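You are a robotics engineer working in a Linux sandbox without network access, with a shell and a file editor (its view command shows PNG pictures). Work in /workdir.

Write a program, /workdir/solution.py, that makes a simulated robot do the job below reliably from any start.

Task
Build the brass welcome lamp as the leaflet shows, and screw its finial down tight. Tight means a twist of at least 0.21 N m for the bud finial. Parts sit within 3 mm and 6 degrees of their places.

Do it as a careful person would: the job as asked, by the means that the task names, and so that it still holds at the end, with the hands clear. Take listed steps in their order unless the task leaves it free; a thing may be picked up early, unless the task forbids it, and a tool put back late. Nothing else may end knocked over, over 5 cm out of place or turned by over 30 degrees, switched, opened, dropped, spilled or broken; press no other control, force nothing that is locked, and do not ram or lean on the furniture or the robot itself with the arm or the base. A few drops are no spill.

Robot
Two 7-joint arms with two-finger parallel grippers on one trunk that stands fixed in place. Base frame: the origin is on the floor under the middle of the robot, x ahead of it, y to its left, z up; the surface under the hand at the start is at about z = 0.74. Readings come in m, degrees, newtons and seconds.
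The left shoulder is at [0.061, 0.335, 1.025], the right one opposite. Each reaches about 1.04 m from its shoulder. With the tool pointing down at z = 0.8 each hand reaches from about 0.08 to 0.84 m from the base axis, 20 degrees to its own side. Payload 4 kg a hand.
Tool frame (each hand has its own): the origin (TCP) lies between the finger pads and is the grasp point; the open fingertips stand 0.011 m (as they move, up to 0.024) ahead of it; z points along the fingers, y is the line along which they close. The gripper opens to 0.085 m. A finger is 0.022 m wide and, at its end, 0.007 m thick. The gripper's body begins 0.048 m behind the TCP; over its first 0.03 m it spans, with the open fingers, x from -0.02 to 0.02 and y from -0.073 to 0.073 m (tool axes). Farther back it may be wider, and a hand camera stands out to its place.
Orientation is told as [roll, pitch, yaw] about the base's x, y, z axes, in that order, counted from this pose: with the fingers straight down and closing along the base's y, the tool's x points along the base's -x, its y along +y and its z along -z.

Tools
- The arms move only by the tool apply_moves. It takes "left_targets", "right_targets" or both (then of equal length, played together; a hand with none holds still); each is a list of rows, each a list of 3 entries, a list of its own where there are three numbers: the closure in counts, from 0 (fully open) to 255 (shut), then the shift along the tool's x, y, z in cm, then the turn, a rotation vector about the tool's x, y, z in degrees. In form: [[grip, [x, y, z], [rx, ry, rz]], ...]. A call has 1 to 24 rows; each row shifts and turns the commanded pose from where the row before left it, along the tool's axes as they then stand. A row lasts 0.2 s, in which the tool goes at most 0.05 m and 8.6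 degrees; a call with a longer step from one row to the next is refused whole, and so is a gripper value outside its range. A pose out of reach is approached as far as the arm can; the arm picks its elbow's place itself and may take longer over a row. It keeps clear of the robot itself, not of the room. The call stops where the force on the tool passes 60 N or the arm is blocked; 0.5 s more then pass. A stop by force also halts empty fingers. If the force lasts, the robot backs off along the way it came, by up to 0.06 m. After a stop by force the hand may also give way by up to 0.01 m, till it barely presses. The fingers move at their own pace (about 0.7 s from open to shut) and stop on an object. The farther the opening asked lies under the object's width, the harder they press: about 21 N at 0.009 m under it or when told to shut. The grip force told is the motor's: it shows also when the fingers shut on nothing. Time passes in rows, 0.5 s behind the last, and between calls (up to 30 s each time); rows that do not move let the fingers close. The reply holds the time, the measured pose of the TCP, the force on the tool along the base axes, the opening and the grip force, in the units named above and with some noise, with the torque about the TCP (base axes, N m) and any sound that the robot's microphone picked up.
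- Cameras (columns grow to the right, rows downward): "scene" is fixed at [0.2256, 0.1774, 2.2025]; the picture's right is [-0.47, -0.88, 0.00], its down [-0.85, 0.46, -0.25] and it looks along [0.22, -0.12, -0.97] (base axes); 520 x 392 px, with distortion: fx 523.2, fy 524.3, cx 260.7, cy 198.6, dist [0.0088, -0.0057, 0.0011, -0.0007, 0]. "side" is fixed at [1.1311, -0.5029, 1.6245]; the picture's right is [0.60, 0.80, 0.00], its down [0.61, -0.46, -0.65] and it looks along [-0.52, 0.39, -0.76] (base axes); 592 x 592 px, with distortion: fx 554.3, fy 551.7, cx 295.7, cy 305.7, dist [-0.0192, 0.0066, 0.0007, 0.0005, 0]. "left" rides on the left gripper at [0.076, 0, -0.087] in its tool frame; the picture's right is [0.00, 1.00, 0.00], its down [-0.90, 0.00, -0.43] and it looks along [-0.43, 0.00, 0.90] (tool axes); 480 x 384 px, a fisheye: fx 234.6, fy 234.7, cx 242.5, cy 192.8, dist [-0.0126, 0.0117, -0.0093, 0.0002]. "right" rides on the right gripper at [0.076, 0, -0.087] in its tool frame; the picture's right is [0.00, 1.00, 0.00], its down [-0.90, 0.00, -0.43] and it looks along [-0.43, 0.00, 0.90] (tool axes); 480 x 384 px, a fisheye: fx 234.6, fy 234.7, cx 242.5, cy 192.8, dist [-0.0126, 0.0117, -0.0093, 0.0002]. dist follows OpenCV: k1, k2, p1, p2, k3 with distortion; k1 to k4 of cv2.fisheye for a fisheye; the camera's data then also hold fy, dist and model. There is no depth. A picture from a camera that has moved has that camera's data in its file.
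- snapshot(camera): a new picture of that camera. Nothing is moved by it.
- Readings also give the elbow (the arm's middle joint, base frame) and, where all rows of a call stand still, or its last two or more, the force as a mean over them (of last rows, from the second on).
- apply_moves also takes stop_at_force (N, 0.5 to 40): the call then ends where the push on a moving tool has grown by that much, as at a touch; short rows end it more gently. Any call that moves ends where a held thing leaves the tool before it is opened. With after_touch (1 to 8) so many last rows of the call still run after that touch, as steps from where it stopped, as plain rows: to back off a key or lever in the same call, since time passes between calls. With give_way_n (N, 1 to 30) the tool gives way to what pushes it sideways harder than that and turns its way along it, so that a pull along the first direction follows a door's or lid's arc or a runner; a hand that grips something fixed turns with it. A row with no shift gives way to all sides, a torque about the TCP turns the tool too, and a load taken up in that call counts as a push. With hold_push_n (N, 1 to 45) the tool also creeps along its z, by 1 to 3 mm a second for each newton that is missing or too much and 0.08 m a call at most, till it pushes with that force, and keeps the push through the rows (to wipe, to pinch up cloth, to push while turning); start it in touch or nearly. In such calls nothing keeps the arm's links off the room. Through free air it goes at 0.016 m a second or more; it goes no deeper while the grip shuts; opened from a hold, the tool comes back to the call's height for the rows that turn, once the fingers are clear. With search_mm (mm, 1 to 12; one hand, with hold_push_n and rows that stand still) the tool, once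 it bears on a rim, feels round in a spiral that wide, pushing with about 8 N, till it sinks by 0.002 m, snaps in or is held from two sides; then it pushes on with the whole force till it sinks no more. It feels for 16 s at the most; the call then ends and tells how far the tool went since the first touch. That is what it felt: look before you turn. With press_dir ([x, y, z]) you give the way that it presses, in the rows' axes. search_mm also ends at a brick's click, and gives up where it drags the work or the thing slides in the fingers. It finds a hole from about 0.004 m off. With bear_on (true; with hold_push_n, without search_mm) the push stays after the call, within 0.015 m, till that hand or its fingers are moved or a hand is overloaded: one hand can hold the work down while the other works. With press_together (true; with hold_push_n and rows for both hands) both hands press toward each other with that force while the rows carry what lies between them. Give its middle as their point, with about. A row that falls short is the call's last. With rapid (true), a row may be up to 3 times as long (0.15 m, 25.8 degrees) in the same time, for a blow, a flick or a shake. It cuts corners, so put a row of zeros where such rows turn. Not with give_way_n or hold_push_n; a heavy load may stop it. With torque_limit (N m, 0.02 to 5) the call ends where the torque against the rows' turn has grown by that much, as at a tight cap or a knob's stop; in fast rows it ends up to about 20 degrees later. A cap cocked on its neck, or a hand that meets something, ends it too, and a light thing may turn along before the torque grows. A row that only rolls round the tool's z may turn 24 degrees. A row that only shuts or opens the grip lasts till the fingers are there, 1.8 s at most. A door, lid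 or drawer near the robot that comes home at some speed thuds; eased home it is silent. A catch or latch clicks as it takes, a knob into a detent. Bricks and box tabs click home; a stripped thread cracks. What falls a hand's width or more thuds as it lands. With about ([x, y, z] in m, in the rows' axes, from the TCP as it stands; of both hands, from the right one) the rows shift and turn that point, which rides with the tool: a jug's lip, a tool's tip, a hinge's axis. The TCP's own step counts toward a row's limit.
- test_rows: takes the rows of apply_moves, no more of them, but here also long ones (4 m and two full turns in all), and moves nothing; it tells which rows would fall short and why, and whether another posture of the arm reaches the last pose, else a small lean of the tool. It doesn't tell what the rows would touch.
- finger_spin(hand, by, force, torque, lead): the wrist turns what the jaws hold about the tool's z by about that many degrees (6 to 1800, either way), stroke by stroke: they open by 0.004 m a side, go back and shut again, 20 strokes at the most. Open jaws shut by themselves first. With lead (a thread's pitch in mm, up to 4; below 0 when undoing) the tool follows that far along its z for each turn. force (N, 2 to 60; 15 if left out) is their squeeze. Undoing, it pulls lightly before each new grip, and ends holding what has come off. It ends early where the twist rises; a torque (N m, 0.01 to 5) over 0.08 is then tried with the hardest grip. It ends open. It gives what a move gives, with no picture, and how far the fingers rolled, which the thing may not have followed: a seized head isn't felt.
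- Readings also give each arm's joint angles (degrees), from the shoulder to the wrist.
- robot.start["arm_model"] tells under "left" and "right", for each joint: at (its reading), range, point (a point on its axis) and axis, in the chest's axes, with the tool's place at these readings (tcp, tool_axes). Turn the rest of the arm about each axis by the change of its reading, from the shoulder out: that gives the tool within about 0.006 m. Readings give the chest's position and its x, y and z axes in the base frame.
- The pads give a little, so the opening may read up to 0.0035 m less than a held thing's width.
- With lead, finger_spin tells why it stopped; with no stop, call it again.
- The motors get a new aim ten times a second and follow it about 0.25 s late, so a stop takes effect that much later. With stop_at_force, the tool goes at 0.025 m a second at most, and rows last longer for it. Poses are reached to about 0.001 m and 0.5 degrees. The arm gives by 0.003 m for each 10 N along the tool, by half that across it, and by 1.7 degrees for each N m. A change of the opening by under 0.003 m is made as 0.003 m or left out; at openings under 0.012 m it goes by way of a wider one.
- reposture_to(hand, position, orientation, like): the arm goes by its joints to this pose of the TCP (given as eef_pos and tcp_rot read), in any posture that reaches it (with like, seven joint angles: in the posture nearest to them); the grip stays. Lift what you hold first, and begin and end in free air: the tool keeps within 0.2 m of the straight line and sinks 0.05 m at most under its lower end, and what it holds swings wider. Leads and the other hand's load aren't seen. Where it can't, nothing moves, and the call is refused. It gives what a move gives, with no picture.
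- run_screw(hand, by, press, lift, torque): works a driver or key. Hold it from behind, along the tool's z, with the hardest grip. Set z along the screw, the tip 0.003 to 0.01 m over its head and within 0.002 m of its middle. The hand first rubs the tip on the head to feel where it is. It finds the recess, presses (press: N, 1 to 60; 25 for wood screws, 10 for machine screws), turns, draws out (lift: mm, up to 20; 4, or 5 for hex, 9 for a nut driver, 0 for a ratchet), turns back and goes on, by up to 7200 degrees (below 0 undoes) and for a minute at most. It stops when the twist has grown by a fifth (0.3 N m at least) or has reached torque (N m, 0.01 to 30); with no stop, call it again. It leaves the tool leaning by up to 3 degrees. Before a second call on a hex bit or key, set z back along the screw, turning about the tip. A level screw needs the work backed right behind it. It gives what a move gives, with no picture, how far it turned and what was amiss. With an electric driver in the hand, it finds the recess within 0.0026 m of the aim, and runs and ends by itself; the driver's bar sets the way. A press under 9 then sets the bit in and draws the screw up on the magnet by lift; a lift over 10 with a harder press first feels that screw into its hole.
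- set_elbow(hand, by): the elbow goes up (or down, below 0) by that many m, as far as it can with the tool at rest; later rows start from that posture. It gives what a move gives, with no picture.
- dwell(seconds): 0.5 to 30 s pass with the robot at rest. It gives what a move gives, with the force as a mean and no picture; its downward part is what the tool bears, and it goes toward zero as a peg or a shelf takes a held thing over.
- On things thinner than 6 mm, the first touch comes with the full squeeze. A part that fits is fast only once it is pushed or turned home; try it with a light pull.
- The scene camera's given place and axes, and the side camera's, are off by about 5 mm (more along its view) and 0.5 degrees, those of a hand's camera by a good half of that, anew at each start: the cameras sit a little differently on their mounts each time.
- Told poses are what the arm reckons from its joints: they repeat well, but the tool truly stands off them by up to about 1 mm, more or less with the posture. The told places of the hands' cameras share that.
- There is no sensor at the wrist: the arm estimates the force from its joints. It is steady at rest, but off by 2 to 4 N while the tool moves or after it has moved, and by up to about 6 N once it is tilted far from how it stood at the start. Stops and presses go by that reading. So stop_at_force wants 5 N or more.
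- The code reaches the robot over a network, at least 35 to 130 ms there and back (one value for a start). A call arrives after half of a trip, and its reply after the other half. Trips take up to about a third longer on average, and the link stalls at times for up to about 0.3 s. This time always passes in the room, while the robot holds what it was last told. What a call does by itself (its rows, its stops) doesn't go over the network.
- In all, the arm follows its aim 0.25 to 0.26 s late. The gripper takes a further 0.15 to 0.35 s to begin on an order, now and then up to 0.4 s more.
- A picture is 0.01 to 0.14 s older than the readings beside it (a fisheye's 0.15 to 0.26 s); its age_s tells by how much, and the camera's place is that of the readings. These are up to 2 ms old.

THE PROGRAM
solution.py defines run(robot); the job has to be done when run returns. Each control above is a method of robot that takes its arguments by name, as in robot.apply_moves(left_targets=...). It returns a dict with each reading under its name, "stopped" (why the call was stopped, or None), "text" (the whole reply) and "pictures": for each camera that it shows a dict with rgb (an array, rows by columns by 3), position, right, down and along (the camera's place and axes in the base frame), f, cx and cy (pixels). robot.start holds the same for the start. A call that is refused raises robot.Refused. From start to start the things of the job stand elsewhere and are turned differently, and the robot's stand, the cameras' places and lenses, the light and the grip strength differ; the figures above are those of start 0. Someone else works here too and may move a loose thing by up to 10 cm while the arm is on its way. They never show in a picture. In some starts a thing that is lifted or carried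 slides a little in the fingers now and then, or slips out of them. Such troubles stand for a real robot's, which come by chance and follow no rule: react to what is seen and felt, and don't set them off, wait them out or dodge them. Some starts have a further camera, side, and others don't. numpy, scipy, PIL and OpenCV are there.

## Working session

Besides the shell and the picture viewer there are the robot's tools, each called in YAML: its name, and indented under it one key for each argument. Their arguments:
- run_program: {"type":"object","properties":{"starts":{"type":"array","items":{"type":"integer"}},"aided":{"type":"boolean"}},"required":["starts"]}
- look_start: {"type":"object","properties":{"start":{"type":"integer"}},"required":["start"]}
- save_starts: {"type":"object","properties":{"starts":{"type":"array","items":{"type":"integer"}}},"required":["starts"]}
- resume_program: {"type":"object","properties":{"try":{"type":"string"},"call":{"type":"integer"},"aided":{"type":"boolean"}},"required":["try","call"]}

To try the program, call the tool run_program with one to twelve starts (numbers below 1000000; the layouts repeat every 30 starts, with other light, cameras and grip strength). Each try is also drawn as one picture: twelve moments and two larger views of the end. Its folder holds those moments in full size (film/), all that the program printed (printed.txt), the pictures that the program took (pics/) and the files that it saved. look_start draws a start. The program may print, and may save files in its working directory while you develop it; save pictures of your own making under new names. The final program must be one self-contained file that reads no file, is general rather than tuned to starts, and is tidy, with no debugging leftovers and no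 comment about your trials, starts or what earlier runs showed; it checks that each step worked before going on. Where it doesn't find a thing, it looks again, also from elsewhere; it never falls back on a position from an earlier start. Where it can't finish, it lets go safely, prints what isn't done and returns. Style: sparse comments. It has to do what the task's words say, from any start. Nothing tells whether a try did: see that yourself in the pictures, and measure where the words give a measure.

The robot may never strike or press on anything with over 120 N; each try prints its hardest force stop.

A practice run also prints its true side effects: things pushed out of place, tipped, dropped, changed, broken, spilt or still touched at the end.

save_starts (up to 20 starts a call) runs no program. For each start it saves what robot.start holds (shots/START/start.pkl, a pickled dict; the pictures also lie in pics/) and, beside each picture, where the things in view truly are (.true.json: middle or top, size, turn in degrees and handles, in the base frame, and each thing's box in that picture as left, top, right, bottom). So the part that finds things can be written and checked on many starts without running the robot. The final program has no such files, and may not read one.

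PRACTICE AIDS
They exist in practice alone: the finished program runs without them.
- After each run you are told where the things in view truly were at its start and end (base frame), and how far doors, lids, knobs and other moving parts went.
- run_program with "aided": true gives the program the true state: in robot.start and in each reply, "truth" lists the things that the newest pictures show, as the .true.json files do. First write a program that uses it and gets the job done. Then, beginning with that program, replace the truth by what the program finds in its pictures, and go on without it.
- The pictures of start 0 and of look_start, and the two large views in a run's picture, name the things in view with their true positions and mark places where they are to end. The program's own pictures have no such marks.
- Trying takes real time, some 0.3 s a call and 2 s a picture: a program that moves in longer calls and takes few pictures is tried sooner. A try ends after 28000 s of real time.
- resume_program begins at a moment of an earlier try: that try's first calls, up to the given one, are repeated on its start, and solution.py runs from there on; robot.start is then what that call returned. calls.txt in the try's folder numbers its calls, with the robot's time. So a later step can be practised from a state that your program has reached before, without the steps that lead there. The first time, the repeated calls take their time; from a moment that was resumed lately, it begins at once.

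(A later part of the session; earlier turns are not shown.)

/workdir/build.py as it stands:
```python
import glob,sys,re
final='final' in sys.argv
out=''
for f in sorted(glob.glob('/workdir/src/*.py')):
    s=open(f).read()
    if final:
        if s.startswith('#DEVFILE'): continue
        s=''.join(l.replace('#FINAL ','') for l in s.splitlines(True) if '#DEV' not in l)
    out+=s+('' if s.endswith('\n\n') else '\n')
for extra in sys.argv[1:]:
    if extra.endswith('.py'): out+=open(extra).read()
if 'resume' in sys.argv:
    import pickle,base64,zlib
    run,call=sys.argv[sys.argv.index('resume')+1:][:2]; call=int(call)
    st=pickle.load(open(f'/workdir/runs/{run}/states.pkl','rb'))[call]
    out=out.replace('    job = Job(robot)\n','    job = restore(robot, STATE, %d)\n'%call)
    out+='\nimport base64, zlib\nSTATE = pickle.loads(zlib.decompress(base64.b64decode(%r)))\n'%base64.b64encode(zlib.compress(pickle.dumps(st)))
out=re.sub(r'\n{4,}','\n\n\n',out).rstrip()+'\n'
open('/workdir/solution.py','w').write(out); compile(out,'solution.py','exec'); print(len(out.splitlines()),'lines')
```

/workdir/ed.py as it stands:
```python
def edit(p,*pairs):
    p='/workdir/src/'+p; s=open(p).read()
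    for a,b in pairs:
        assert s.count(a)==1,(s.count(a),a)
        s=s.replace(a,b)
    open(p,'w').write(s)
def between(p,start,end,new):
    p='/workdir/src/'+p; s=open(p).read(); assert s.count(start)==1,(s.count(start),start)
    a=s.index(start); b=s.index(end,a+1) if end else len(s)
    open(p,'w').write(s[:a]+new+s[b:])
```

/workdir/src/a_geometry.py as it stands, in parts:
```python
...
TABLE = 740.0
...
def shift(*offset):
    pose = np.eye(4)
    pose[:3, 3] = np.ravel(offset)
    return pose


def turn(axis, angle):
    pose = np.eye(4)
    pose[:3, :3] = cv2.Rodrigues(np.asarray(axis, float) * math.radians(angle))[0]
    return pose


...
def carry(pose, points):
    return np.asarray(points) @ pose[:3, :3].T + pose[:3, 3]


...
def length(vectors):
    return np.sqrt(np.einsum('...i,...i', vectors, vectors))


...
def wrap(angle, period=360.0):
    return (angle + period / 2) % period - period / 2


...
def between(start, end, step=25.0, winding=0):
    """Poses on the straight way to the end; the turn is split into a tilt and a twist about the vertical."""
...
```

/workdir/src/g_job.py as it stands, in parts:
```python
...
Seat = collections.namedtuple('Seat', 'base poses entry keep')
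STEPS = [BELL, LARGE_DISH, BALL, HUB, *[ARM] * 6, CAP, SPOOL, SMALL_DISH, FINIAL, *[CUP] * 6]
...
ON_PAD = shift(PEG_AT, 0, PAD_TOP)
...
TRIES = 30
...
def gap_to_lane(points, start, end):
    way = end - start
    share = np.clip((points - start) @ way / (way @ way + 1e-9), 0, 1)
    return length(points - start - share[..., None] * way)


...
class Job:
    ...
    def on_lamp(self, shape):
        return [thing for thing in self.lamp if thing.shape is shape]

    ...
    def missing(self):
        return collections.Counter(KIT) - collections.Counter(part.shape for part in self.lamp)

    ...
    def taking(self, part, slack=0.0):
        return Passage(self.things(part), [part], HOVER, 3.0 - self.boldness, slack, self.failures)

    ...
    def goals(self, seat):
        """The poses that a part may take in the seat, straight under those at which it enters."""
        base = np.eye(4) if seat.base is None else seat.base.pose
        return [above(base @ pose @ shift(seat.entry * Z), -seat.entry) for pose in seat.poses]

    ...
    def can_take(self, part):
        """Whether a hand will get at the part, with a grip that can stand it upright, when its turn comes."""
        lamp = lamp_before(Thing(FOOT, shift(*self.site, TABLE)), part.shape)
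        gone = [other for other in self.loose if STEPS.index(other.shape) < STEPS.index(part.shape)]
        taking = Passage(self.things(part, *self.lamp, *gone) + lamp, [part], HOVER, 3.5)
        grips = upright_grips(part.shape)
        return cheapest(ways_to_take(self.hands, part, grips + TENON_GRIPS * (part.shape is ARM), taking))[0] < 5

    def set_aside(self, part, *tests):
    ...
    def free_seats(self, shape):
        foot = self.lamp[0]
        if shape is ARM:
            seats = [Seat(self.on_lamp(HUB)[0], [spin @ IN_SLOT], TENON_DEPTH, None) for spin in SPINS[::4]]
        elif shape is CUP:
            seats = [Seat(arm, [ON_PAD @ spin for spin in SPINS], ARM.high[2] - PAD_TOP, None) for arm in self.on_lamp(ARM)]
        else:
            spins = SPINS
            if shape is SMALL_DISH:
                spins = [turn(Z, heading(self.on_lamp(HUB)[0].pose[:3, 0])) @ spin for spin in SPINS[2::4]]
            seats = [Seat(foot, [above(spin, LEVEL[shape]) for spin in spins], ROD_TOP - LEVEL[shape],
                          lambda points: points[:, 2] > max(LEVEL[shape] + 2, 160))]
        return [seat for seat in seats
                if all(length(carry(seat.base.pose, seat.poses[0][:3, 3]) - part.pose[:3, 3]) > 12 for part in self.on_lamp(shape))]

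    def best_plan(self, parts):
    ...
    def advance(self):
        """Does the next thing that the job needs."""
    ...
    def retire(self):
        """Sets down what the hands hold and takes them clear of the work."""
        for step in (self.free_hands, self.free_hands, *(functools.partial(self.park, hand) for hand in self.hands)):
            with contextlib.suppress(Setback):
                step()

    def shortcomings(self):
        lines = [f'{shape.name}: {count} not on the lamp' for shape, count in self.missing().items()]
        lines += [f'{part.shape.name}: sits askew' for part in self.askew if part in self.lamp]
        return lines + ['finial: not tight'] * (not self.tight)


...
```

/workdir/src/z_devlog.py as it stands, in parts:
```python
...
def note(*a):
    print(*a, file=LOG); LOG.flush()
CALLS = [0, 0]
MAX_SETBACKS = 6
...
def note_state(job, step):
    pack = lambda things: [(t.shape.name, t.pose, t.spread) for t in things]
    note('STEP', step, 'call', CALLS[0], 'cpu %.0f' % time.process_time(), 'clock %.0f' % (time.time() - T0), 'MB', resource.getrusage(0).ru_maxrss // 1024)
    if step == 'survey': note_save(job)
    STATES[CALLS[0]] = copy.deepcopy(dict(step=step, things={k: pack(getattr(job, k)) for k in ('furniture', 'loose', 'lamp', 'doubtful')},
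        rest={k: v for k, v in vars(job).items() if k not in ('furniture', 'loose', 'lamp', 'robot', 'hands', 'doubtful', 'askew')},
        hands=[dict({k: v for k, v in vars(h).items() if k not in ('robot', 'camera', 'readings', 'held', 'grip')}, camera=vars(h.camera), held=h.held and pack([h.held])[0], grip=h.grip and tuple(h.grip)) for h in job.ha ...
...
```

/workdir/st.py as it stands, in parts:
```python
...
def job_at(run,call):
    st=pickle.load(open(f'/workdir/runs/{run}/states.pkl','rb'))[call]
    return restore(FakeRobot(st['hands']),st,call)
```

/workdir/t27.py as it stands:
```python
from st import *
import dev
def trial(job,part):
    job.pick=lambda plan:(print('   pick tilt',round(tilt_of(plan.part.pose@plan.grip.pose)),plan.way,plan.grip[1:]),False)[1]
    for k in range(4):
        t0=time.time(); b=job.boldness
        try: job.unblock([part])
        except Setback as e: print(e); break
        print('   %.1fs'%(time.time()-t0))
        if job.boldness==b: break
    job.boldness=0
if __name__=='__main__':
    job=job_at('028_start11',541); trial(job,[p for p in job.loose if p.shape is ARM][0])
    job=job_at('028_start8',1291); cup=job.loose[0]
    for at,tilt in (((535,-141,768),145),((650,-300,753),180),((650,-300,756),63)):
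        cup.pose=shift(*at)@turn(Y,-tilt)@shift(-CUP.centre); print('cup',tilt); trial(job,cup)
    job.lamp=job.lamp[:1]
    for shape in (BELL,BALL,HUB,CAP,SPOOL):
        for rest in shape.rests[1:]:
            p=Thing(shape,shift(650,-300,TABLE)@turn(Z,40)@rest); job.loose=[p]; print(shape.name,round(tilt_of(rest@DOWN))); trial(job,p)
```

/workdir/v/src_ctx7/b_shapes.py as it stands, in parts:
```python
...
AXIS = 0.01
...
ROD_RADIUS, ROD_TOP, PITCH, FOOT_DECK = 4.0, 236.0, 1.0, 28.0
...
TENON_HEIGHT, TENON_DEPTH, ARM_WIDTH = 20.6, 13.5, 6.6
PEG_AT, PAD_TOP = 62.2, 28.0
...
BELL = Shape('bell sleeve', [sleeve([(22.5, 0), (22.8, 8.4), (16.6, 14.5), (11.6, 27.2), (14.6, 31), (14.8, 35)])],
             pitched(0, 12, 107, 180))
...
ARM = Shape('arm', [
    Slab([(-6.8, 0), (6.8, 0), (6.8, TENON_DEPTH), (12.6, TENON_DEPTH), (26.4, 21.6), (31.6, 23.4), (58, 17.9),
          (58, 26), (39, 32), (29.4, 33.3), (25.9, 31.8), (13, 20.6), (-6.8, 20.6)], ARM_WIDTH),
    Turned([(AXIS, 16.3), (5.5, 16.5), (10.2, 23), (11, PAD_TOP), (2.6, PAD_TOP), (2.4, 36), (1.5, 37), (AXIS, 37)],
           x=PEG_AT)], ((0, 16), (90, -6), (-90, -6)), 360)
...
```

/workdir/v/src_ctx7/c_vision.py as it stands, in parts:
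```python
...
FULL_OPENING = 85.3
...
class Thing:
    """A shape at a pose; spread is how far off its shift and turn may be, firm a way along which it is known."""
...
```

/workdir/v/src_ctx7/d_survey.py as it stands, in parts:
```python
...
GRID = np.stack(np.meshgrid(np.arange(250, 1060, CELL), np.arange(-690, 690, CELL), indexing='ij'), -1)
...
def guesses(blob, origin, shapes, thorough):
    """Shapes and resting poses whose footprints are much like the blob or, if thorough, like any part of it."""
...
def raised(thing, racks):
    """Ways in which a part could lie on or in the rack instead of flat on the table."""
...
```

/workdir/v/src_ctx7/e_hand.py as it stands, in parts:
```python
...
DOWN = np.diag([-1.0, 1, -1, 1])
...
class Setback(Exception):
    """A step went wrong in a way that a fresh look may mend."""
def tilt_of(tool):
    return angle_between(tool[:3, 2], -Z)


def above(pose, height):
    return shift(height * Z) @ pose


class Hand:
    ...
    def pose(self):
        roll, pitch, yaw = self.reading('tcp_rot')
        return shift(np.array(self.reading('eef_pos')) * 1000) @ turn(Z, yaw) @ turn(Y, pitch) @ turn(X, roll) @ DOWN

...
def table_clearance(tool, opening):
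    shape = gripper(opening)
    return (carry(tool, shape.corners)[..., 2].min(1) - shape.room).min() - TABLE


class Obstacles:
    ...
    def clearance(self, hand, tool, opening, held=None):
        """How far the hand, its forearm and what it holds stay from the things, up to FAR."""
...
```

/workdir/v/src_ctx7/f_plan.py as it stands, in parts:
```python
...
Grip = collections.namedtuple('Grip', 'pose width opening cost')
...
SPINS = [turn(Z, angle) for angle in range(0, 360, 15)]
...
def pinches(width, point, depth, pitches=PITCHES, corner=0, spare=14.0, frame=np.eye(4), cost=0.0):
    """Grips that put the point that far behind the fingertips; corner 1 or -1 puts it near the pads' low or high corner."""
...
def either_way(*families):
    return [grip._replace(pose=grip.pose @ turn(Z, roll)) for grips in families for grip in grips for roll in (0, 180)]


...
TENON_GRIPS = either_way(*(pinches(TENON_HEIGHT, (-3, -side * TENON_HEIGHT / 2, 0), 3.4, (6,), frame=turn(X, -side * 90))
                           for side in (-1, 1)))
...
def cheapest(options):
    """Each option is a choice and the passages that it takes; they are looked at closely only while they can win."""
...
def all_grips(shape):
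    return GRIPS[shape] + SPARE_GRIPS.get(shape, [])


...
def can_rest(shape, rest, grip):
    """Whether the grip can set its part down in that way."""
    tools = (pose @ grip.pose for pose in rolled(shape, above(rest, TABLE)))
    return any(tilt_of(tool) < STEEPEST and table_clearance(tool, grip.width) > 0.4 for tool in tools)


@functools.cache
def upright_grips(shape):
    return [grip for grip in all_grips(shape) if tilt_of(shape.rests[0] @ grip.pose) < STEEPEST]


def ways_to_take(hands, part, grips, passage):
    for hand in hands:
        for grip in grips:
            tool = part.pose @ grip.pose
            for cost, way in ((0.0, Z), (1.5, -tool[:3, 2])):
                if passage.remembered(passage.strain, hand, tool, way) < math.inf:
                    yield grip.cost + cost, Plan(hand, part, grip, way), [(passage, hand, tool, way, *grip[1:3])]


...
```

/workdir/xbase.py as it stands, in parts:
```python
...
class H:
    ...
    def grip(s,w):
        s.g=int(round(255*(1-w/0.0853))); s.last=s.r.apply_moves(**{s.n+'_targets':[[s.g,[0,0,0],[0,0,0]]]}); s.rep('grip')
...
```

```bash
cd /workdir && python3 - <<'E'
from ed import *
between('g_job.py',"        most = tries = 0\n","    def retire(self):",'''        most, tries, trouble = 0, 0, 'the work does not get on'
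        while self.unsure or self.missing():
            if tries > TRIES:
                raise Setback(trouble)
            note_state(self, 'survey' if self.unsure else STEPS[len(self.lamp) - 1].name)  #DEV
            try:
                self.advance()
            except (Setback, ValueError) as error:
                note('SETBACK', error, '' if isinstance(error, Setback) else traceback.format_exc())  #DEV
                self.unsure, self.prepared, trouble = True, False, str(error)
                CALLS[1] += 1  #DEV
                if CALLS[1] > MAX_SETBACKS: raise Setback('dev limit')  #DEV
            most, tries = max(most, len(self.lamp)), 0 if len(self.lamp) > most else tries + 1

''')
E
awk 'length>120 && !/#DEV/{print FILENAME": "FNR": "$0}' src/[a-g]*.py; sed -n 30,102p src/a_geometry.py; sed -n 1,127p src/b_shapes.py
```

```text
src/b_shapes.py: 145:     Turned([(AXIS, 0), (65.7, 0), (65.7, 4.8), (58.5, 7.9), (57.5, 15), (25, 22.7), (25, FOOT_DECK), (AXIS, FOOT_DECK)]),
src/d_survey.py: 234:                 options = [option for thing in guesses(blob, GRID[box][0, 0], left, thorough) for option in raised(thing, racks)]
src/f_plan.py: 14:     """Grips that put the point that far behind the fingertips; corner 1 or -1 puts it near the pads' low or high corner."""
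src/f_plan.py: 19:         grips.append(Grip(pose, width, min(width + spare, FULL_OPENING), cost + (wrap(pitch, 90 if abs(pitch) > 70 else 360) / 55) ** 2))
src/f_plan.py: 65:                    *(pinches(38, 21 * Z, 3, (120, -120, 135, -135, 150, -150, 180), corner, cost=0.6) for corner in (1, -1))),
src/f_plan.py: 70: TENON_GRIPS = either_way(*(pinches(TENON_HEIGHT, (-3, -side * TENON_HEIGHT / 2, 0), 3.4, (6,), frame=turn(X, -side * 90))
src/f_plan.py: 174:         for x, y, z, yaw in itertools.product((420, 500, 580), (-240, -120, 0, 120, 240), (110, 190, 270), (-25, 0, 25)):
src/g_job.py: 354:         """Moves the part, as upright as it can be, to a place where it passes the first test possible; False if none."""
src/g_job.py: 366:         takes = [take for take in ways_to_take(self.hands, part, all_grips(part.shape), self.taking(part)) if cheapest([take])[1]]
src/g_job.py: 445:             gaps = [min(gap_to_lane(points, here, site).min() - 78, length(points - site).min() - 95) for points in fixed]
src/g_job.py: 446:             cost = length(site - here) / 150 + (site is not here) + max(-min(gaps, default=0), 0) * (0.05 if site is here else 1)
src/g_job.py: 468:         options = [(cost, plan, passages + [(there, plan.hand, way @ foot.pose @ plan.grip.pose, plan.way, *plan.grip[1:3])])
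src/g_job.py: 496:             seats = [Seat(arm, [ON_PAD @ spin for spin in SPINS], ARM.high[2] - PAD_TOP, None) for arm in self.on_lamp(ARM)]
src/g_job.py: 504:                 if all(length(carry(seat.base.pose, seat.poses[0][:3, 3]) - part.pose[:3, 3]) > 12 for part in self.on_lamp(shape))]
    pose[:3, :3] = cv2.Rodrigues(np.asarray(axis, float) * math.radians(angle))[0]
    return pose


def inverse(pose):
    back = np.eye(4)
    back[:3, :3] = pose[:3, :3].T
    back[:3, 3] = -pose[:3, :3].T @ pose[:3, 3]
    return back


def carry(pose, points):
    return np.asarray(points) @ pose[:3, :3].T + pose[:3, 3]


def uncarry(pose, points):
    return (np.asarray(points) - pose[:3, 3]) @ pose[:3, :3]


def length(vectors):
    return np.sqrt(np.einsum('...i,...i', vectors, vectors))


def unit(vectors):
    return vectors / (length(vectors)[..., None] + 1e-12)


def heading(vector):
    return math.degrees(math.atan2(vector[1], vector[0]))


def wrap(angle, period=360.0):
    return (angle + period / 2) % period - period / 2


def angle_between(a, b):
    return math.degrees(math.acos(np.clip(unit(a) @ unit(b), -1, 1)))


def rotation_of(pose):
    return np.degrees(Rotation.from_matrix(pose[:3, :3]).as_rotvec())


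def nudged(pose, step, pivot):
    """The pose shifted by step[:3] and turned by step[3:] about the pivot, in the outer axes."""
    return shift(pivot + step[:3]) @ turn(step[3:], 1) @ shift(-pivot) @ pose


def step_between(old, new, centre):
    return np.r_[carry(new, centre) - carry(old, centre), rotation_of(new @ inverse(old))]


def box_distance(points, low, high):
    gap = np.maximum(low - points, points - high)
    return length(np.maximum(gap, 0)) + np.minimum(gap.max(-1), 0)



def lattice(low, high, spacing):
    axes = [np.linspace(a, b, int((b - a) / spacing) + 2) for a, b in zip(low, high)]
    return np.stack(np.meshgrid(*axes), -1).reshape(-1, len(axes))


def between(start, end, step=25.0, winding=0):
    """Poses on the straight way to the end; the turn is split into a tilt and a twist about the vertical."""
    axes, change = shift(-start[:3, 3]) @ start, end @ inverse(start)
    _, _, z, w = Rotation.from_matrix(change[:3, :3]).as_quat()
    twist = wrap(2 * math.degrees(math.atan2(z, w)))
    tilt = rotation_of(turn(Z, -twist) @ change)
    twist -= math.copysign(360, twist) * winding
    way = end[:3, 3] - start[:3, 3]
    count = math.ceil(max(length(way) / step, math.hypot(twist, length(tilt)) / min(8.0, step), 0.1))
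    return [shift(start[:3, 3] + share * way) @ turn(Z, share * twist) @ turn(tilt, share) @ axes

# ---------------------------------------------------------------- shapes of the things

class Outline:
    """A closed anticlockwise polygon with a table of signed distances to it."""
    CELL, RIM = 0.25, 10.0

    def __init__(self, corners):
        self.corners = np.array(corners, float)
        self.low = self.corners.min(0) - self.RIM
        self.high = self.corners.max(0) + self.RIM
        axes = [np.arange(a, b + 2 * self.CELL, self.CELL) for a, b in zip(self.low, self.high)]
        grid = np.stack(np.meshgrid(*axes, indexing='ij'), -1)
        nearest, inside = np.full(grid.shape[:2], 1e9), np.zeros(grid.shape[:2], bool)
        for a, b in zip(self.corners, np.roll(self.corners, -1, 0)):
            side, offset = b - a, grid - a
            if max(abs(a[0]), abs(b[0])) > 0.02:
                part = np.clip(offset @ side / (side @ side), 0, 1)
                nearest = np.minimum(nearest, length(offset - part[..., None] * side))
            if side[1]:
                crosses = (a[1] > grid[..., 1]) != (b[1] > grid[..., 1])
                inside ^= crosses & (offset[..., 0] < offset[..., 1] * side[0] / side[1])
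        self.table = np.where(inside, -nearest, nearest).astype(np.float32)

    def distance(self, u, v):
        cu, cv = np.clip(u, self.low[0], self.high[0]), np.clip(v, self.low[1], self.high[1])
        i = ((cu - self.low[0]) / self.CELL + 0.5).astype(int)
        j = ((cv - self.low[1]) / self.CELL + 0.5).astype(int)
        return self.table[i, j] + np.hypot(u - cu, v - cv)


class Turned:
    """A body of revolution about z; a corner's third number is the depth of the lobes there."""

    def __init__(self, profile, lobes=0, x=0.0):
        self.profile = np.array([(*corner, 0)[:3] for corner in profile], float)
        self.lobes, self.x = lobes, x
        self.outline = Outline(self.profile[:, :2])

    def distance(self, points):
        x, y = points[..., 0] - self.x, points[..., 1]
        radius = np.hypot(x, y)
        if self.lobes:
            plain = self.profile[self.profile[:, 2] == 0, 0].max()
            outer, _, depth = self.profile[self.profile[:, 0].argmax()]
            radius = radius - np.cos(self.lobes * np.arctan2(y, x)) * np.interp(radius, (plain, outer), (0, depth))
        return self.outline.distance(radius, points[..., 2])

    def rings(self, count):
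        angle = np.arange(count) * 2 * np.pi / count
        radius = self.profile[:, :1] + self.profile[:, 2:] * np.cos(self.lobes * angle)
        height = np.broadcast_to(self.profile[:, 1:2], radius.shape)
        return np.stack([self.x + radius * np.cos(angle), radius * np.sin(angle), height], -1)

    def edges(self):
        """Both ends of each mesh edge and the normals of the two faces that meet in it."""
        grid = self.rings(96 if self.profile[:, 0].max() > 35 else 48)
        onward, around = np.roll(grid, -1, 0), np.roll(grid, -1, 1)
        normal = unit(np.cross(around - onward, np.roll(around, -1, 0) - grid))
        both = ([grid, around, np.roll(normal, 1, 0), normal], [onward, grid, np.roll(normal, 1, 1), normal])
        edges = np.concatenate([np.stack(part, 2).reshape(-1, 4, 3) for part in both])
        return edges[np.hypot(edges[:, :2, 0] - self.x, edges[:, :2, 1]).max(1) > 0.1]


class Slab:
    """A polygon in x and z drawn out along y."""

    def __init__(self, corners, width, y=0.0):
        self.outline, self.width, self.y = Outline(corners), width, y

    def distance(self, points):
        flat = self.outline.distance(points[..., 0], points[..., 2])
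        across = np.abs(points[..., 1] - self.y) - self.width / 2
        return np.hypot(np.maximum(flat, 0), np.maximum(across, 0)) + np.minimum(np.maximum(flat, across), 0)

    def edges(self):
        corner = np.insert(self.outline.corners, 1, self.y, 1)
        onward, half = np.roll(corner, -1, 0), Y * self.width / 2
        normal = unit(np.cross(Y, onward - corner))
        face = np.broadcast_to(Y, normal.shape)
        parts = ([corner + half, onward + half, normal, face], [onward - half, corner - half, normal, -face],
                 [corner - half, corner + half, np.roll(normal, 1, 0), normal])
        return np.concatenate([np.stack(part, 1) for part in parts])


class Shape:
    """Solids, the ways they rest on a table (roll, pitch), and the turn about z that changes nothing."""

    def __init__(self, name, solids, rests=((0, 0),), period=0.0, marks=()):
        self.name, self.solids, self.period = name, solids, period
        edges = np.concatenate([solid.edges() for solid in solids])
        edges = np.concatenate([edges, np.reshape(marks, (-1, 4, 3))])
        pieces = np.ceil(length(edges[:, 1] - edges[:, 0]) / 2.6).astype(int)
        share = np.concatenate([(np.arange(n) + 0.5) / n for n in pieces])[:, None]
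        edges, pieces = np.repeat(edges, pieces, 0), np.repeat(pieces, pieces)
        points = edges[:, 0] + share * (edges[:, 1] - edges[:, 0])
        bare = self.distance(points) > -0.3
        self.points, self.faces = points[bare], edges[bare, 2:]
        self.along = ((edges[:, 1] - edges[:, 0]) / pieces[:, None])[bare]
        self.sharp = np.einsum('ni,ni->n', self.faces[:, 0], self.faces[:, 1]) < 0.55
        self.brass = (np.hypot(*self.points[:, :2].T) > BORE + 0.5) | (period == 360)
        self.low, self.high = self.points.min(0), self.points.max(0)
        self.centre = (self.low + self.high) / 2
        self.radius = length(self.points - self.centre).max()
        self.skin = self.sample_skin(max(3.0, self.radius / 35))
        self.rests = [self.lying(turn(Y, pitch) @ turn(X, roll)) for roll, pitch in rests]

    def distance(self, points):
        return np.min([solid.distance(points) for solid in self.solids], 0)

    def sample_skin(self, spacing):
        grid = lattice(self.low, self.high, spacing)
        points = np.concatenate([self.points, grid[np.abs(self.distance(grid) + 0.7) < 1.0]])
        return points[np.unique(np.floor(points / spacing), axis=0, return_index=True)[1]]

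    def lying(self, tilt):
        """The pose with that tilt whose lowest point is at height 0 and whose centre is over the origin."""
        centre = carry(tilt, self.centre)
        return shift(-centre[0], -centre[1], -carry(tilt, self.points)[:, 2].min()) @ tilt


def sleeve(profile, lobes=0):
    return Turned([(BORE, 0), *profile, (BORE, profile[-1][1])], lobes)


def pitched(*angles):
    return [(0, angle) for angle in angles]
```

```bash
cd /workdir && python3 - <<'E'
from ed import *
edit('a_geometry.py',("\n\n\n\ndef lattice","\n\n\ndef lattice"))
edit('b_shapes.py',("(25, 22.7), (25, FOOT_DECK), (AXIS, FOOT_DECK)]),","(25, 22.7), (25, FOOT_DECK),\n            (AXIS, FOOT_DECK)]),"))
edit('d_survey.py',("""                options = [option for thing in guesses(blob, GRID[box][0, 0], left, thorough) for option in raised(thing, racks)]
""","""                flat = guesses(blob, GRID[box][0, 0], left, thorough)
                options = [option for thing in flat for option in raised(thing, racks)]
"""))
edit('f_plan.py',
('''"""Grips that put the point that far behind the fingertips; corner 1 or -1 puts it near the pads' low or high corner."""''',
 '''"""Grips with the point that far behind the fingertips, near the pads' low (corner 1) or high (-1) corner."""'''),
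("""        grips.append(Grip(pose, width, min(width + spare, FULL_OPENING), cost + (wrap(pitch, 90 if abs(pitch) > 70 else 360) / 55) ** 2))
""","""        slant = wrap(pitch, 90) if abs(pitch) > 70 else pitch
        grips.append(Grip(pose, width, min(width + spare, FULL_OPENING), cost + (slant / 55) ** 2))
"""),
("""(120, -120, 135, -135, 150, -150, 180), corner, cost=0.6) for corner in (1, -1))),""","""(120, -120, 135, -135, 150, -150, 180), corner, cost=0.6)
                     for corner in (1, -1))),"""),
("""TENON_GRIPS = either_way(*(pinches(TENON_HEIGHT, (-3, -side * TENON_HEIGHT / 2, 0), 3.4, (6,), frame=turn(X, -side * 90))
                           for side in (-1, 1)))
""","""TENON_GRIPS = either_way(*(pinches(TENON_HEIGHT, (-3, side * TENON_HEIGHT / 2, 0), 3.4, (6,), frame=turn(X, side * 90))
                           for side in (1, -1)))
"""),
("itertools.product((420, 500, 580), (-240, -120, 0, 120, 240), (110, 190, 270), (-25, 0, 25))","itertools.product((420, 500, 580), range(-240, 241, 120), (110, 190, 270), (-25, 0, 25))"))
edit('g_job.py',
('''"""Moves the part, as upright as it can be, to a place where it passes the first test possible; False if none."""''',
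 '''"""Moves the part, as upright as can be, to where it passes the first test possible; False if nowhere."""'''),
("""        takes = [take for take in ways_to_take(self.hands, part, all_grips(part.shape), self.taking(part)) if cheapest([take])[1]]
""","""        takes = ways_to_take(self.hands, part, all_grips(part.shape), self.taking(part))
        takes = [take for take in takes if cheapest([take])[1]]
"""),
("""            gaps = [min(gap_to_lane(points, here, site).min() - 78, length(points - site).min() - 95) for points in fixed]
            cost = length(site - here) / 150 + (site is not here) + max(-min(gaps, default=0), 0) * (0.05 if site is here else 1)
""","""            overlap = max([0] + [max(78 - gap_to_lane(points, here, site).min(), 95 - length(points - site).min())
                                 for points in fixed])
            cost = 0.05 * overlap if site is here else 1 + length(site - here) / 150 + overlap
"""),
("""        options = [(cost, plan, passages + [(there, plan.hand, way @ foot.pose @ plan.grip.pose, plan.way, *plan.grip[1:3])])
""","""        options = [(cost, plan, passages + [(there, plan.hand, way @ tool, plan.way, *plan.grip[1:3])])
"""),
("""            seats = [Seat(arm, [ON_PAD @ spin for spin in SPINS], ARM.high[2] - PAD_TOP, None) for arm in self.on_lamp(ARM)]
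""","""            poses = [ON_PAD @ spin for spin in SPINS]
            seats = [Seat(arm, poses, ARM.high[2] - PAD_TOP, None) for arm in self.on_lamp(ARM)]
"""),
("""        return [seat for seat in seats
                if all(length(carry(seat.base.pose, seat.poses[0][:3, 3]) - part.pose[:3, 3]) > 12 for part in self.on_lamp(shape))]
""","""        taken = [part.pose[:3, 3] for part in self.on_lamp(shape)]
        return [seat for seat in seats if all(length(self.goals(seat)[0][:3, 3] - place) > 12 for place in taken)]
"""))
E
awk 'length>120 && !/#DEV/{print FILENAME": "FNR": "$0}' src/[a-g]*.py
cat > t34.py <<'E'
from t27 import *
job=job_at('028_start8',1291); job.lamp=job.lamp[:1]
p=Thing(BELL,shift(650,-300,TABLE)@turn(Z,40)@BELL.rests[2]); job.loose=[p]
print([round(tilt_of(r@DOWN)) for r in BELL.rests], [round(r[2,3],1) for r in BELL.rests])
takes=[t for t in ways_to_take(job.hands,p,all_grips(BELL),job.taking(p)) if cheapest([t])[1]]
print(len(takes),collections.Counter((t[1].grip.width,round(tilt_of(t[1].grip.pose)),round(tilt_of(p.pose@t[1].grip.pose))) for t in takes))
for r in BELL.rests:
    su=[t for t in takes if can_rest(BELL,r,t[1].grip)]
    print(round(tilt_of(r@DOWN)),len(su))
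for g in all_grips(BELL):
    tool=p.pose@g.pose
    if g.width<30 and tilt_of(tool)<60: print(round(tilt_of(g.pose)),round(tilt_of(tool)),round(table_clearance(tool,g.width),1),round(Obstacles([p]).clearance(job.hands[1],tool,g.opening),1), [round(table_clearance(above(r,TABLE)@g.pose,g.width),1) for r in BELL.rests[:1]])
E
python3 t34.py
```

```text
[0, 12, 107, 180] [np.float64(0.0), np.float64(4.7), np.float64(24.3), np.float64(35.0)]
58 Counter({(45, 120, 19): 8, (45, 135, 31): 6, (45, 105, 15): 6, (45, 150, 43): 4, (45, 150, 44): 4, (45, 135, 28): 4, (45, 120, 13): 4, (45, 120, 30): 4, (45, 105, 2): 4, (45, 105, 29): 4, (45, 90, 17): 4, (45, 90, 23): 4, (45, 75, 35): 2})
0 0
12 0
107 58
180 18
60 55 -7.2 7.0 [np.float64(21.5)]
60 49 -1.3 7.0 [np.float64(21.5)]
60 47 3.9 7.0 [np.float64(21.5)]
60 49 -1.3 7.0 [np.float64(21.5)]
60 55 -7.2 7.0 [np.float64(21.5)]
60 47 3.9 7.0 [np.float64(0.3)]
60 49 -1.3 7.0 [np.float64(0.3)]
60 55 -7.2 7.0 [np.float64(0.3)]
60 55 -7.2 7.0 [np.float64(0.3)]
60 49 -1.3 7.0 [np.float64(0.3)]
75 55 -16.4 7.0 [np.float64(5.2)]
75 44 -4.3 7.0 [np.float64(5.2)]
75 35 0.2 7.0 [np.float64(5.2)]
75 32 5.5 7.0 [np.float64(5.2)]
75 35 0.2 7.0 [np.float64(5.2)]
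75 44 -4.3 7.0 [np.float64(5.2)]
75 55 -16.4 7.0 [np.float64(5.2)]
75 32 5.5 7.0 [np.float64(-36.6)]
75 35 0.2 7.0 [np.float64(-36.6)]
75 44 -4.3 7.0 [np.float64(-36.6)]
75 55 -16.4 7.0 [np.float64(-36.6)]
75 55 -16.4 7.0 [np.float64(-36.6)]
75 44 -4.3 7.0 [np.float64(-36.6)]
75 35 0.2 7.0 [np.float64(-36.6)]
```

```bash
cd /workdir && python3 - <<'E'
from ed import *
between('f_plan.py','@functools.cache\ndef upright_grips','def ways_to_take','''@functools.cache
def resting_grips(shape, count):
    return [grip for grip in all_grips(shape) if any(can_rest(shape, rest, grip) for rest in shape.rests[:count])]


def righting_grips(part):
    """The grips that can set the part down upright, or at least more so than it lies."""
    better = [tilt_of(rest @ DOWN) < tilt_of(part.pose @ DOWN) - 20 for rest in part.shape.rests]
    return resting_grips(part.shape, max(sum(better), 1)) + TENON_GRIPS * (part.shape is ARM)


''')
edit('g_job.py',('''        grips = upright_grips(part.shape)
        return cheapest(ways_to_take(self.hands, part, grips + TENON_GRIPS * (part.shape is ARM), taking))[0] < 5
''','''        return cheapest(ways_to_take(self.hands, part, righting_grips(part), taking))[0] < 5
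'''),("with a grip that can stand it upright, when","with a grip that can right it, when"))
E
python3 t27.py 2>&1 | cut -c1-150
```

```text
BOLDER 0.0
   2.3s
SET ASIDE arm [ 541.  -214.7  754.9] to [ 576.3 -479.4] right (80, 85.3, 0.65) can_take tilt 96 90
   pick tilt 9 [0. 0. 1.] (80, 85.3, 0.65)
   3.3s
cup 145
SET ASIDE oil cup [ 535. -141.  768.] to [ 516.9 -430.8] right (38, 52.0, 1.2694214876033059) can_add tilt 145 85
   pick tilt 10 [0. 0. 1.] (38, 52.0, 1.2694214876033059)
   3.5s
cup 180
SET ASIDE oil cup [ 650. -300.  753.] to [ 558.4 -437.3] right (38, 52.0, 1.2694214876033059) can_add tilt 180 85
   pick tilt 45 [0. 0. 1.] (38, 52.0, 1.2694214876033059)
   1.8s
cup 63
SET ASIDE oil cup [ 650. -300.  756.] to [ 569.7 -430.8] right (38, 52.0, 0.6694214876033059) can_add tilt 63 0
   pick tilt 22 [0. 0. 1.] (38, 52.0, 0.6694214876033059)
   0.8s
bell sleeve 12
SET ASIDE bell sleeve [ 650.  -300.   761.8] to [ 572.3 -445.8] right (29.4, 43.4, 0.0) can_add tilt 12 0
   pick tilt 12 [0. 0. 1.] (29.4, 43.4, 0.0)
   1.6s
bell sleeve 107
SET ASIDE bell sleeve [ 650.  -300.   759.2] to [ 564.  -460.3] right (45, 59.0, 0.3) can_take tilt 107 107
   pick tilt 23 [0. 0. 1.] (45, 59.0, 0.3)
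   7.4s
bell sleeve 180
SET ASIDE bell sleeve [ 650.  -300.   757.5] to [ 564.  -460.3] right (45, 59.0, 0.5975206611570247) can_take tilt 180 107
   pick tilt 30 [0. 0. 1.] (45, 59.0, 0.5975206611570247)
   10.4s
ball sleeve 67
SET ASIDE ball sleeve [ 650.  -300.   760.1] to [ 569.9 -430.3] right (38, 52.0, 0.6694214876033059) can_add tilt 67 0
   pick tilt 25 [0. 0. 1.] (38, 52.0, 0.6694214876033059)
   0.6s
ball sleeve 90
SET ASIDE ball sleeve [ 650.  -300.   759.2] to [ 551.5 -430.3] right (38, 52.0, 0.37438016528925616) can_add tilt 90 67
   pick tilt 21 [0. 0. 1.] (38, 52.0, 0.37438016528925616)
   1.2s
hub 90
SET ASIDE hub [ 650. -300.  779.] to [ 571.8 -460.9] right (78, 85.3, 0.3) can_add tilt 90 90
   pick tilt 0 [0. 0. 1.] (78, 85.3, 0.3)
   1.6s
hub 180
SET ASIDE hub [ 650.  -300.   752.5] to [ 571.8 -460.9] right (78, 85.3, 0.9694214876033058) can_add tilt 180 90
   pick tilt 45 [0. 0. 1.] (78, 85.3, 0.9694214876033058)
   2.5s
hub cap 90
SET ASIDE hub cap [ 650.  -300.   771.5] to [ 572.9 -445.5] right (63, 77.0, 0.3) can_add tilt 90 90
   pick tilt 0 [0. 0. 1.] (63, 77.0, 0.3)
   1.4s
hub cap 180
SET ASIDE hub cap [ 650. -300.  747.] to [ 572.9 -445.5] right (63, 77.0, 0.9694214876033058) can_add tilt 180 90
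   pick tilt 45 [0. 0. 1.] (63, 77.0, 0.9694214876033058)
   1.8s
spool sleeve 90
SET ASIDE spool sleeve [ 650. -300.  754.] to [ 560.  -447.4] right (28, 42.0, 0.3) can_add tilt 90 90
   pick tilt 0 [0. 0. 1.] (28, 42.0, 0.3)
   0.7s
```

```bash
cd /workdir && python3 build.py
```

```text
2113 lines
```

run_program:
  starts: [42,45,47,49]

```text
start 42: the program ran to its end; ended at 2329 s after 1429 calls; force stops 0; side effects: none; picture: runs/032_start42/film.png
truly, at the start (base frame, m): lamp foot middle [0.563, 0.135, 0.858], turned -88.0 degrees; bell sleeve middle [0.686, 0.162, 0.758], turned 32.0 degrees; large drip dish middle [0.667, 0.337, 0.749], turned 0.0 degrees; ball sleeve middle [0.812, 0.448, 0.76], turned -64.0 degrees; arm hub middle [0.596, 0.525, 0.752], turned 46.0 degrees; lamp arm middle [0.407, 0.108, 0.75], turned 135.0 degrees; oil cup middle [0.385, -0.07, 0.753], turned 52.0 degrees; lamp arm middle [0.386, -0.241, 0.75], turned -5.0 degrees; oil cup middle [0.707, -0.01, 0.753], turned 175.0 degrees; lamp arm middle [0.493, -0.14, 0.765], turned 0.0 degrees; oil cup middle [0.704, -0.187, 0.753], turned -19.0 degrees; lamp arm middle [0.491, -0.242, 0.754], turned -74.0 degrees; oil cup middle [0.629, -0.193, 0.753], turned -165.0 degrees; lamp arm middle [0.602, -0.063, 0.75], turned 92.0 degrees; oil cup middle [0.722, -0.305, 0.753], turned -78.0 degrees; lamp arm middle [0.479, -0.368, 0.75], turned -56.0 degrees
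truly, at the end (base frame, m): lamp foot middle [0.523, 0.094, 0.858], turned -98.0 degrees; bell sleeve middle [0.523, 0.094, 0.785], turned 32.0 degrees; large drip dish middle [0.523, 0.094, 0.812], turned -29.0 degrees; ball sleeve middle [0.523, 0.095, 0.841], turned -80.0 degrees; arm hub middle [0.523, 0.095, 0.873], turned -15.0 degrees; lamp arm middle [0.538, 0.037, 0.883], turned -75.0 degrees; oil cup middle [0.608, 0.071, 0.906], turned 52.0 degrees; lamp arm middle [0.508, 0.152, 0.883], turned 105.0 degrees; oil cup middle [0.586, 0.157, 0.906], turned 69.0 degrees; lamp arm middle [0.466, 0.111, 0.883], turned 164.0 degrees; oil cup middle [0.545, 0.009, 0.906], turned 40.0 degrees; lamp arm middle [0.481, 0.053, 0.883], turned -135.0 degrees; oil cup middle [0.501, 0.18, 0.906], turned 180.0 degrees; lamp arm middle [0.565, 0.136, 0.883], turned 45.0 degrees; oil cup middle [0.438, 0.118, 0.906], turned -79.0 degrees; lamp arm middle [0.58, 0.078, 0.883], turned -15.0 degrees
The lamp is built and its finial is tight.

start 45: the program ran to its end; ended at 1769 s after 1199 calls; force stops 0; side effects: none; picture: runs/032_start45/film.png
truly, at the start (base frame, m): lamp foot middle [0.603, 0.026, 0.858], turned -86.0 degrees; bell sleeve middle [0.488, 0.15, 0.758], turned -92.0 degrees; large drip dish middle [0.66, 0.212, 0.749], turned -65.0 degrees; ball sleeve middle [0.515, 0.277, 0.76], turned 73.0 degrees; arm hub middle [0.572, 0.447, 0.752], turned -24.0 degrees; lamp arm middle [0.717, -0.045, 0.75], turned 99.0 degrees; oil cup middle [0.456, -0.068, 0.753], turned -60.0 degrees; lamp arm middle [0.517, -0.172, 0.758], turned 2.0 degrees; oil cup middle [0.389, -0.351, 0.753], turned -167.0 degrees; lamp arm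 middle [0.391, 0.063, 0.75], turned 72.0 degrees; oil cup middle [0.728, -0.367, 0.753], turned 152.0 degrees; lamp arm middle [0.502, -0.253, 0.765], turned 83.0 degrees; oil cup middle [0.648, -0.123, 0.753], turned -64.0 degrees; lamp arm middle [0.64, -0.352, 0.75], turned -99.0 degrees; oil cup middle [0.611, -0.261, 0.753], turned -76.0 degrees; lamp arm middle [0.52, -0.368, 0.761], turned -157.0 degrees
truly, at the end (base frame, m): lamp foot middle [0.567, 0.037, 0.858], turned -85.0 degrees; bell sleeve middle [0.567, 0.036, 0.785], turned -76.0 degrees; large drip dish middle [0.568, 0.036, 0.812], turned -67.0 degrees; ball sleeve middle [0.567, 0.036, 0.841], turned 73.0 degrees; arm hub middle [0.567, 0.037, 0.873], turned -89.0 degrees; lamp arm middle [0.567, 0.096, 0.883], turned 90.0 degrees; oil cup middle [0.643, 0.082, 0.906], turned 33.0 degrees; lamp arm middle [0.516, 0.067, 0.883], turned 150.0 degrees; oil cup middle [0.644, -0.005, 0.906], turned 89.0 degrees; lamp arm middle [0.618, 0.067, 0.883], turned 31.0 degrees; oil cup middle [0.49, 0.082, 0.906], turned 153.0 degrees; lamp arm middle [0.516, 0.007, 0.883], turned -150.0 degrees; oil cup middle [0.569, -0.051, 0.906], turned -19.0 degrees; lamp arm middle [0.619, 0.009, 0.883], turned -29.0 degrees; oil cup middle [0.49, -0.007, 0.906], turned -74.0 degrees; lamp arm middle [0.568, -0.022, 0.883], turned -89.0 degrees
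The lamp is built and its finial is tight.

start 47: the program ran to its end; ended at 1874 s after 1183 calls; force stops 0; side effects: none; picture: runs/032_start47/film.png
truly, at the start (base frame, m): lamp foot middle [0.63, 0.03, 0.858], turned -90.0 degrees; bell sleeve middle [0.51, 0.012, 0.758], turned 101.0 degrees; large drip dish middle [0.696, 0.227, 0.749], turned -99.0 degrees; ball sleeve middle [0.506, 0.196, 0.76], turned 162.0 degrees; arm hub middle [0.577, 0.415, 0.752], turned -93.0 degrees; lamp arm middle [0.456, -0.062, 0.75], turned -175.0 degrees; oil cup middle [0.574, 0.197, 0.753], turned -165.0 degrees; lamp arm middle [0.702, -0.165, 0.75], turned -175.0 degrees; oil cup middle [0.445, -0.158, 0.753], turned 7.0 degrees; lamp arm middle [0.565, -0.092, 0.75], turned -114.0 degrees; oil cup middle [0.623, -0.47, 0.753], turned 2.0 degrees; lamp arm middle [0.685, -0.364, 0.75], turned -71.0 degrees; oil cup middle [0.773, 0.093, 0.753], turned -37.0 degrees; lamp arm middle [0.468, -0.426, 0.75], turned -128.0 degrees; oil cup middle [0.682, -0.086, 0.753], turned 83.0 degrees; lamp arm middle [0.581, -0.174, 0.76], turned 175.0 degrees
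truly, at the end (base frame, m): lamp foot middle [0.57, 0.037, 0.858], turned -93.0 degrees; bell sleeve middle [0.571, 0.036, 0.785], turned 26.0 degrees; large drip dish middle [0.571, 0.037, 0.812], turned -113.0 degrees; ball sleeve middle [0.571, 0.037, 0.841], turned 162.0 degrees; arm hub middle [0.57, 0.037, 0.873], turned -151.0 degrees; lamp arm middle [0.62, 0.006, 0.883], turned -31.0 degrees; oil cup middle [0.569, -0.052, 0.906], turned 13.0 degrees; lamp arm middle [0.519, 0.068, 0.883], turned 148.0 degrees; oil cup middle [0.647, 0.08, 0.906], turned 52.0 degrees; lamp arm middle [0.622, 0.065, 0.883], turned 29.0 degrees; oil cup middle [0.645, -0.01, 0.906], turned -163.0 degrees; lamp arm middle [0.571, 0.096, 0.883], turned 89.0 degrees; oil cup middle [0.571, 0.125, 0.906], turned -39.0 degrees; lamp arm middle [0.518, 0.008, 0.883], turned -151.0 degrees; oil cup middle [0.495, 0.083, 0.906], turned 22.0 degrees; lamp arm middle [0.569, -0.023, 0.883], turned -91.0 degrees
The lamp is built and its finial is tight.

start 49: the program ran to its end; ended at 2395 s after 1557 calls; force stops 0; side effects: none; picture: runs/032_start49/film.png
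truly, at the start (base frame, m): lamp foot middle [0.655, 0.11, 0.858], turned -10.0 degrees; bell sleeve middle [0.448, 0.181, 0.758], turned -53.0 degrees; large drip dish middle [0.701, 0.304, 0.749], turned -128.0 degrees; ball sleeve middle [0.407, 0.052, 0.76], turned -68.0 degrees; arm hub middle [0.533, 0.517, 0.752], turned 142.0 degrees; lamp arm middle [0.513, 0.159, 0.75], turned 96.0 degrees; oil cup middle [0.732, -0.056, 0.753], turned 85.0 degrees; lamp arm middle [0.569, -0.454, 0.754], turned -104.0 degrees; oil cup middle [0.51, -0.014, 0.753], turned 126.0 degrees; lamp arm middle [0.642, -0.006, 0.75], turned 164.0 degrees; oil cup middle [0.611, -0.096, 0.753], turned -5.0 degrees; lamp arm middle [0.468, -0.248, 0.748], turned -61.0 degrees; oil cup middle [0.801, -0.314, 0.753], turned -160.0 degrees; lamp arm middle [0.696, -0.36, 0.75], turned 156.0 degrees; oil cup middle [0.469, -0.373, 0.753], turned 8.0 degrees; lamp arm middle [0.745, -0.151, 0.75], turned 58.0 degrees
truly, at the end (base frame, m): lamp foot middle [0.512, 0.096, 0.858], turned -13.0 degrees; bell sleeve middle [0.512, 0.095, 0.785], turned -31.0 degrees; large drip dish middle [0.512, 0.095, 0.812], turned -150.0 degrees; ball sleeve middle [0.512, 0.095, 0.841], turned -87.0 degrees; arm hub middle [0.512, 0.095, 0.873], turned 74.0 degrees; lamp arm middle [0.569, 0.11, 0.883], turned 14.0 degrees; oil cup middle [0.489, 0.009, 0.906], turned 80.0 degrees; lamp arm middle [0.471, 0.138, 0.883], turned 134.0 degrees; oil cup middle [0.535, 0.18, 0.906], turned -19.0 degrees; lamp arm middle [0.497, 0.038, 0.883], turned -105.0 degrees; oil cup middle [0.598, 0.117, 0.906], turned -156.0 degrees; lamp arm middle [0.454, 0.081, 0.883], turned -166.0 degrees; oil cup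 middle [0.451, 0.159, 0.906], turned 171.0 degrees; lamp arm middle [0.554, 0.053, 0.883], turned -45.0 degrees; oil cup middle [0.574, 0.033, 0.906], turned -68.0 degrees; lamp arm middle [0.527, 0.152, 0.883], turned 74.0 degrees
The lamp is built and its finial is tight.
```

```bash
cd /workdir && python3 rep.py 032
```

```text
032_start42 placed 20 cpu 124 clock 2237 MB 289 | survey21 aside:finial 
   [89] bell sleeve: SETBACK the finial has moved  survey21 aside:finial 
   [197] bell sleeve: SETBACK the finial has moved  survey21 aside:finial peck(arm@490)+ peck(arm@587)+ aside:arm HANDOVER aside:finial TIGHT True -0.3 survey0
032_start45 placed 20 cpu 44 clock 1818 MB 280 | survey21 aside:arm aside:arm peck(arm@517)+ aside:arm aside:finial slid(finial@773) TIGHT True -0.5 survey0
032_start47 placed 20 cpu 49 clock 1878 MB 267 | survey21 aside:bell sleeve peck(arm@390)+ aside:arm aside:finial TIGHT True -0.8 survey0
032_start49 placed 20 cpu 108 clock 2343 MB 350 | survey21 aside:arm 
   [119] bell sleeve: SETBACK the left hand lost what it held  survey21 peck(arm@419)+ slid(arm@468) peck(arm@468)+ aside:arm HANDOVER slid(small dish@831) aside:finial 
   [877] finial: SETBACK the finial has moved  survey7 aside:finial TIGHT True -0.2 
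   [1200] oil cup: SETBACK the left hand lost what it held  survey3 
   [1280] oil cup: SETBACK the left hand lost what it held  survey3 slid(oil cup@1411) slid(oil cup@1456) survey0
```

```bash
cd /workdir && for r in 032_start42 032_start49; do grep -B4 'SETBACK the finial' runs/$r/log.txt | grep -v '^ \.' | cut -c1-160; grep -o "('finial'[^)]*)" runs/$r/log.txt | tr '\n' ' '; echo;  grep 'SET ASIDE finial' runs/$r/log.txt | cut -c1-140; done; grep -h SHOWS runs/032*/log.txt | cut -c1-80 | awk '{print $2,$3,$4}' | tr '\n' ';'; grep -h 'PLACED small' runs/032*/log.txt; grep -B3 'lost what' runs/032_start49/log.txt | cut -c1-200; ls runs/032_start42 runs/032_start42/film
```

```text
fit 4 confirm finial score 0.76 at [448.6  -0.5 756.2] moved [ 0.3  0.1  0.3 -0.2  0.6 -0.5] doubt [0.46, 0.19, 0.28]
SETBACK the finial has moved 
--
fit 9 confirm finial score 0.75 at [448.7   0.  755.6] moved [-0.2  0.  -0.2  0.   0.   0.1] doubt [0.43, 0.19, 0.21]
SETBACK the finial has moved 
('finial', 472, 6, 755, 0.55, 91) ('finial', 472, 5, 756, 0.72, 90) ('finial', 472, 6, 756, 0.74, 90) 
SET ASIDE finial [472.    5.9 755. ] to [ 599.2 -353. ] left (32, 46.0, 0.7302479338842974) can_take tilt 91 0
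SET ASIDE finial [471.6   4.7 756. ] to [ 620.  -372.7] left (32, 46.0, 0.7302479338842974) can_take tilt 90 0
SET ASIDE finial [471.7   5.5 756. ] to [ 606.8 -393.5] right (32, 46.0, 0.3) can_take tilt 90 90
SET ASIDE finial [ 619.1 -372.9  755.9] to [ 599.2 -372.7] right (32, 46.0, 0.7302479338842974) can_add tilt 88 0
fit 184 confirm finial score 0.78 at [393.7 -75.6 756.1] moved [-0.1  0.1 -0.1  0.   0.  -0.4] doubt [0.45, 0.19, 0.2]
SETBACK the finial has moved 
('finial', 416, -81, 756, 0.7, 90) ('finial', 417, -80, 756, 0.78, 90) ('finial', 417, -81, 756, 0.72, 90) 
SET ASIDE finial [416.6 -80.4 756.1] to [ 434.8 -121.2] right (32, 46.0, 0.5831404958677686) can_add tilt 90 0
SET ASIDE finial [416.6 -80.6 756. ] to [ 434.8 -117.3] right (32, 46.0, 0.7302479338842974) can_add tilt 90 0
oil cup 0.72;oil cup 0.72;oil cup 0.76;oil cup 0.69;oil cup 0.77;oil cup 0.74;oil cup 0.70;oil cup 0.67;oil cup 0.73;oil cup 0.66;oil cup 0.68;oil cup 0.68;oil cup 0.72;oil cup 0.73;oil cup 0.71;oil cup 0.64;oil cup 0.79;oil cup 0.67;oil cup 0.75;oil cup 0.68;oil cup 0.72;oil cup 0.74;oil cup 0.66;oil cup 0.72;oil cup 0.73;oil cup 0.73;oil cup 0.72;oil cup 0.75;oil cup 0.75;oil cup 0.78;PLACED small dish [ 0.3 -0.8 -0.5  0.4 -0.  -0.3]
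PLACED small dish [ 0.6  0.7 -0.1  0.  -0.   0.1]
PLACED small dish [ 0.3 -0.3 -0.4 -0.3 -0.1  0.5]
PLACED small dish [ 0.4  0.3 -0.4  0.   0.2  0.4]
 .134 l appl 1  t198 [455.7 189.2 786.6] F [ 0.2 -1.1 -0.2] w43.6 M [0.24, 0.29, -0.44]   
 .135 l appl 1  t199 [455.7 189.  786.9] F [ 0.4 -1.6  0. ] w28.4 M [0.25, 0.3, -0.46]   
 .136 l appl 8  t201 [454.5 189.3 825. ] F [-1.  -1.3 -0.7] w17.6 M [0.31, 0.15, -0.31]  row 6 (left hand): the held thing left the tool 
SETBACK the left hand lost what it held 
--
 .1222 l appl 1  t1867 [ 663.7 -159.3  777.1] F [ 0.7 -0.5 -0.2] w37.2 M [0.16, 0.28, -0.21] q [-32  68 -17  47  17  48  -1] [-38  66   0  47  -3  47   9]  
 .1223 l appl 8  t1870 [ 663.9 -159.   838. ] F [ 0.4 -0.8 -1.8] w37.2 M [0.03, 0.01, -0.26] q [-32  63 -17  45  16  53   0] [-38  62   0  46  -3  53   8]  
 .1224 l appl 1  t1870 [ 664.1 -158.9  838.2] F [ 0.4 -1.  -1.8] w26.4 M [0.04, 0.0, -0.26] q [-32  63 -17  45  16  53   0] [-38  62   0  45  -3  53   8] row 1 (left hand): the held thing left the too
SETBACK the left hand lost what it held 
--
fit 246 check_hold oil cup score 0.60 at [-8.  -0.  36.6] moved [-0.   0.3 -0.   0.  -0.1  0. ] doubt [0.27, 0.34, 0.26]
fit 247 check_hold oil cup score 0.60 at [-8.  -0.  36.6] moved [ 0.   0.  -0.  -0.  -0.1 -0. ] doubt [0.27, 0.34, 0.26]
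 .1302 l appl 24  t1990 [712.9 -44.5 984.4] F [ 0.8 -0.5 -1.3] w26.4 M [0.04, 0.05, -0.08] q [-26  53 -14  40  12  68  -4] [-30  52   0  40   0  68   0] row 7 (left hand): the held thing left the tool
SETBACK the left hand lost what it held 
runs/032_start42:
calls.txt
dump.pkl
film
film.png
log.txt
pics
printed.txt
solution.py
states.pkl

runs/032_start42/film:
00_0s.png
01_64s.png
02_139s.png
03_226s.png
04_367s.png
05_570s.png
06_786s.png
07_1081s.png
08_1332s.png
09_1660s.png
10_1950s.png
11_2329s.png
```

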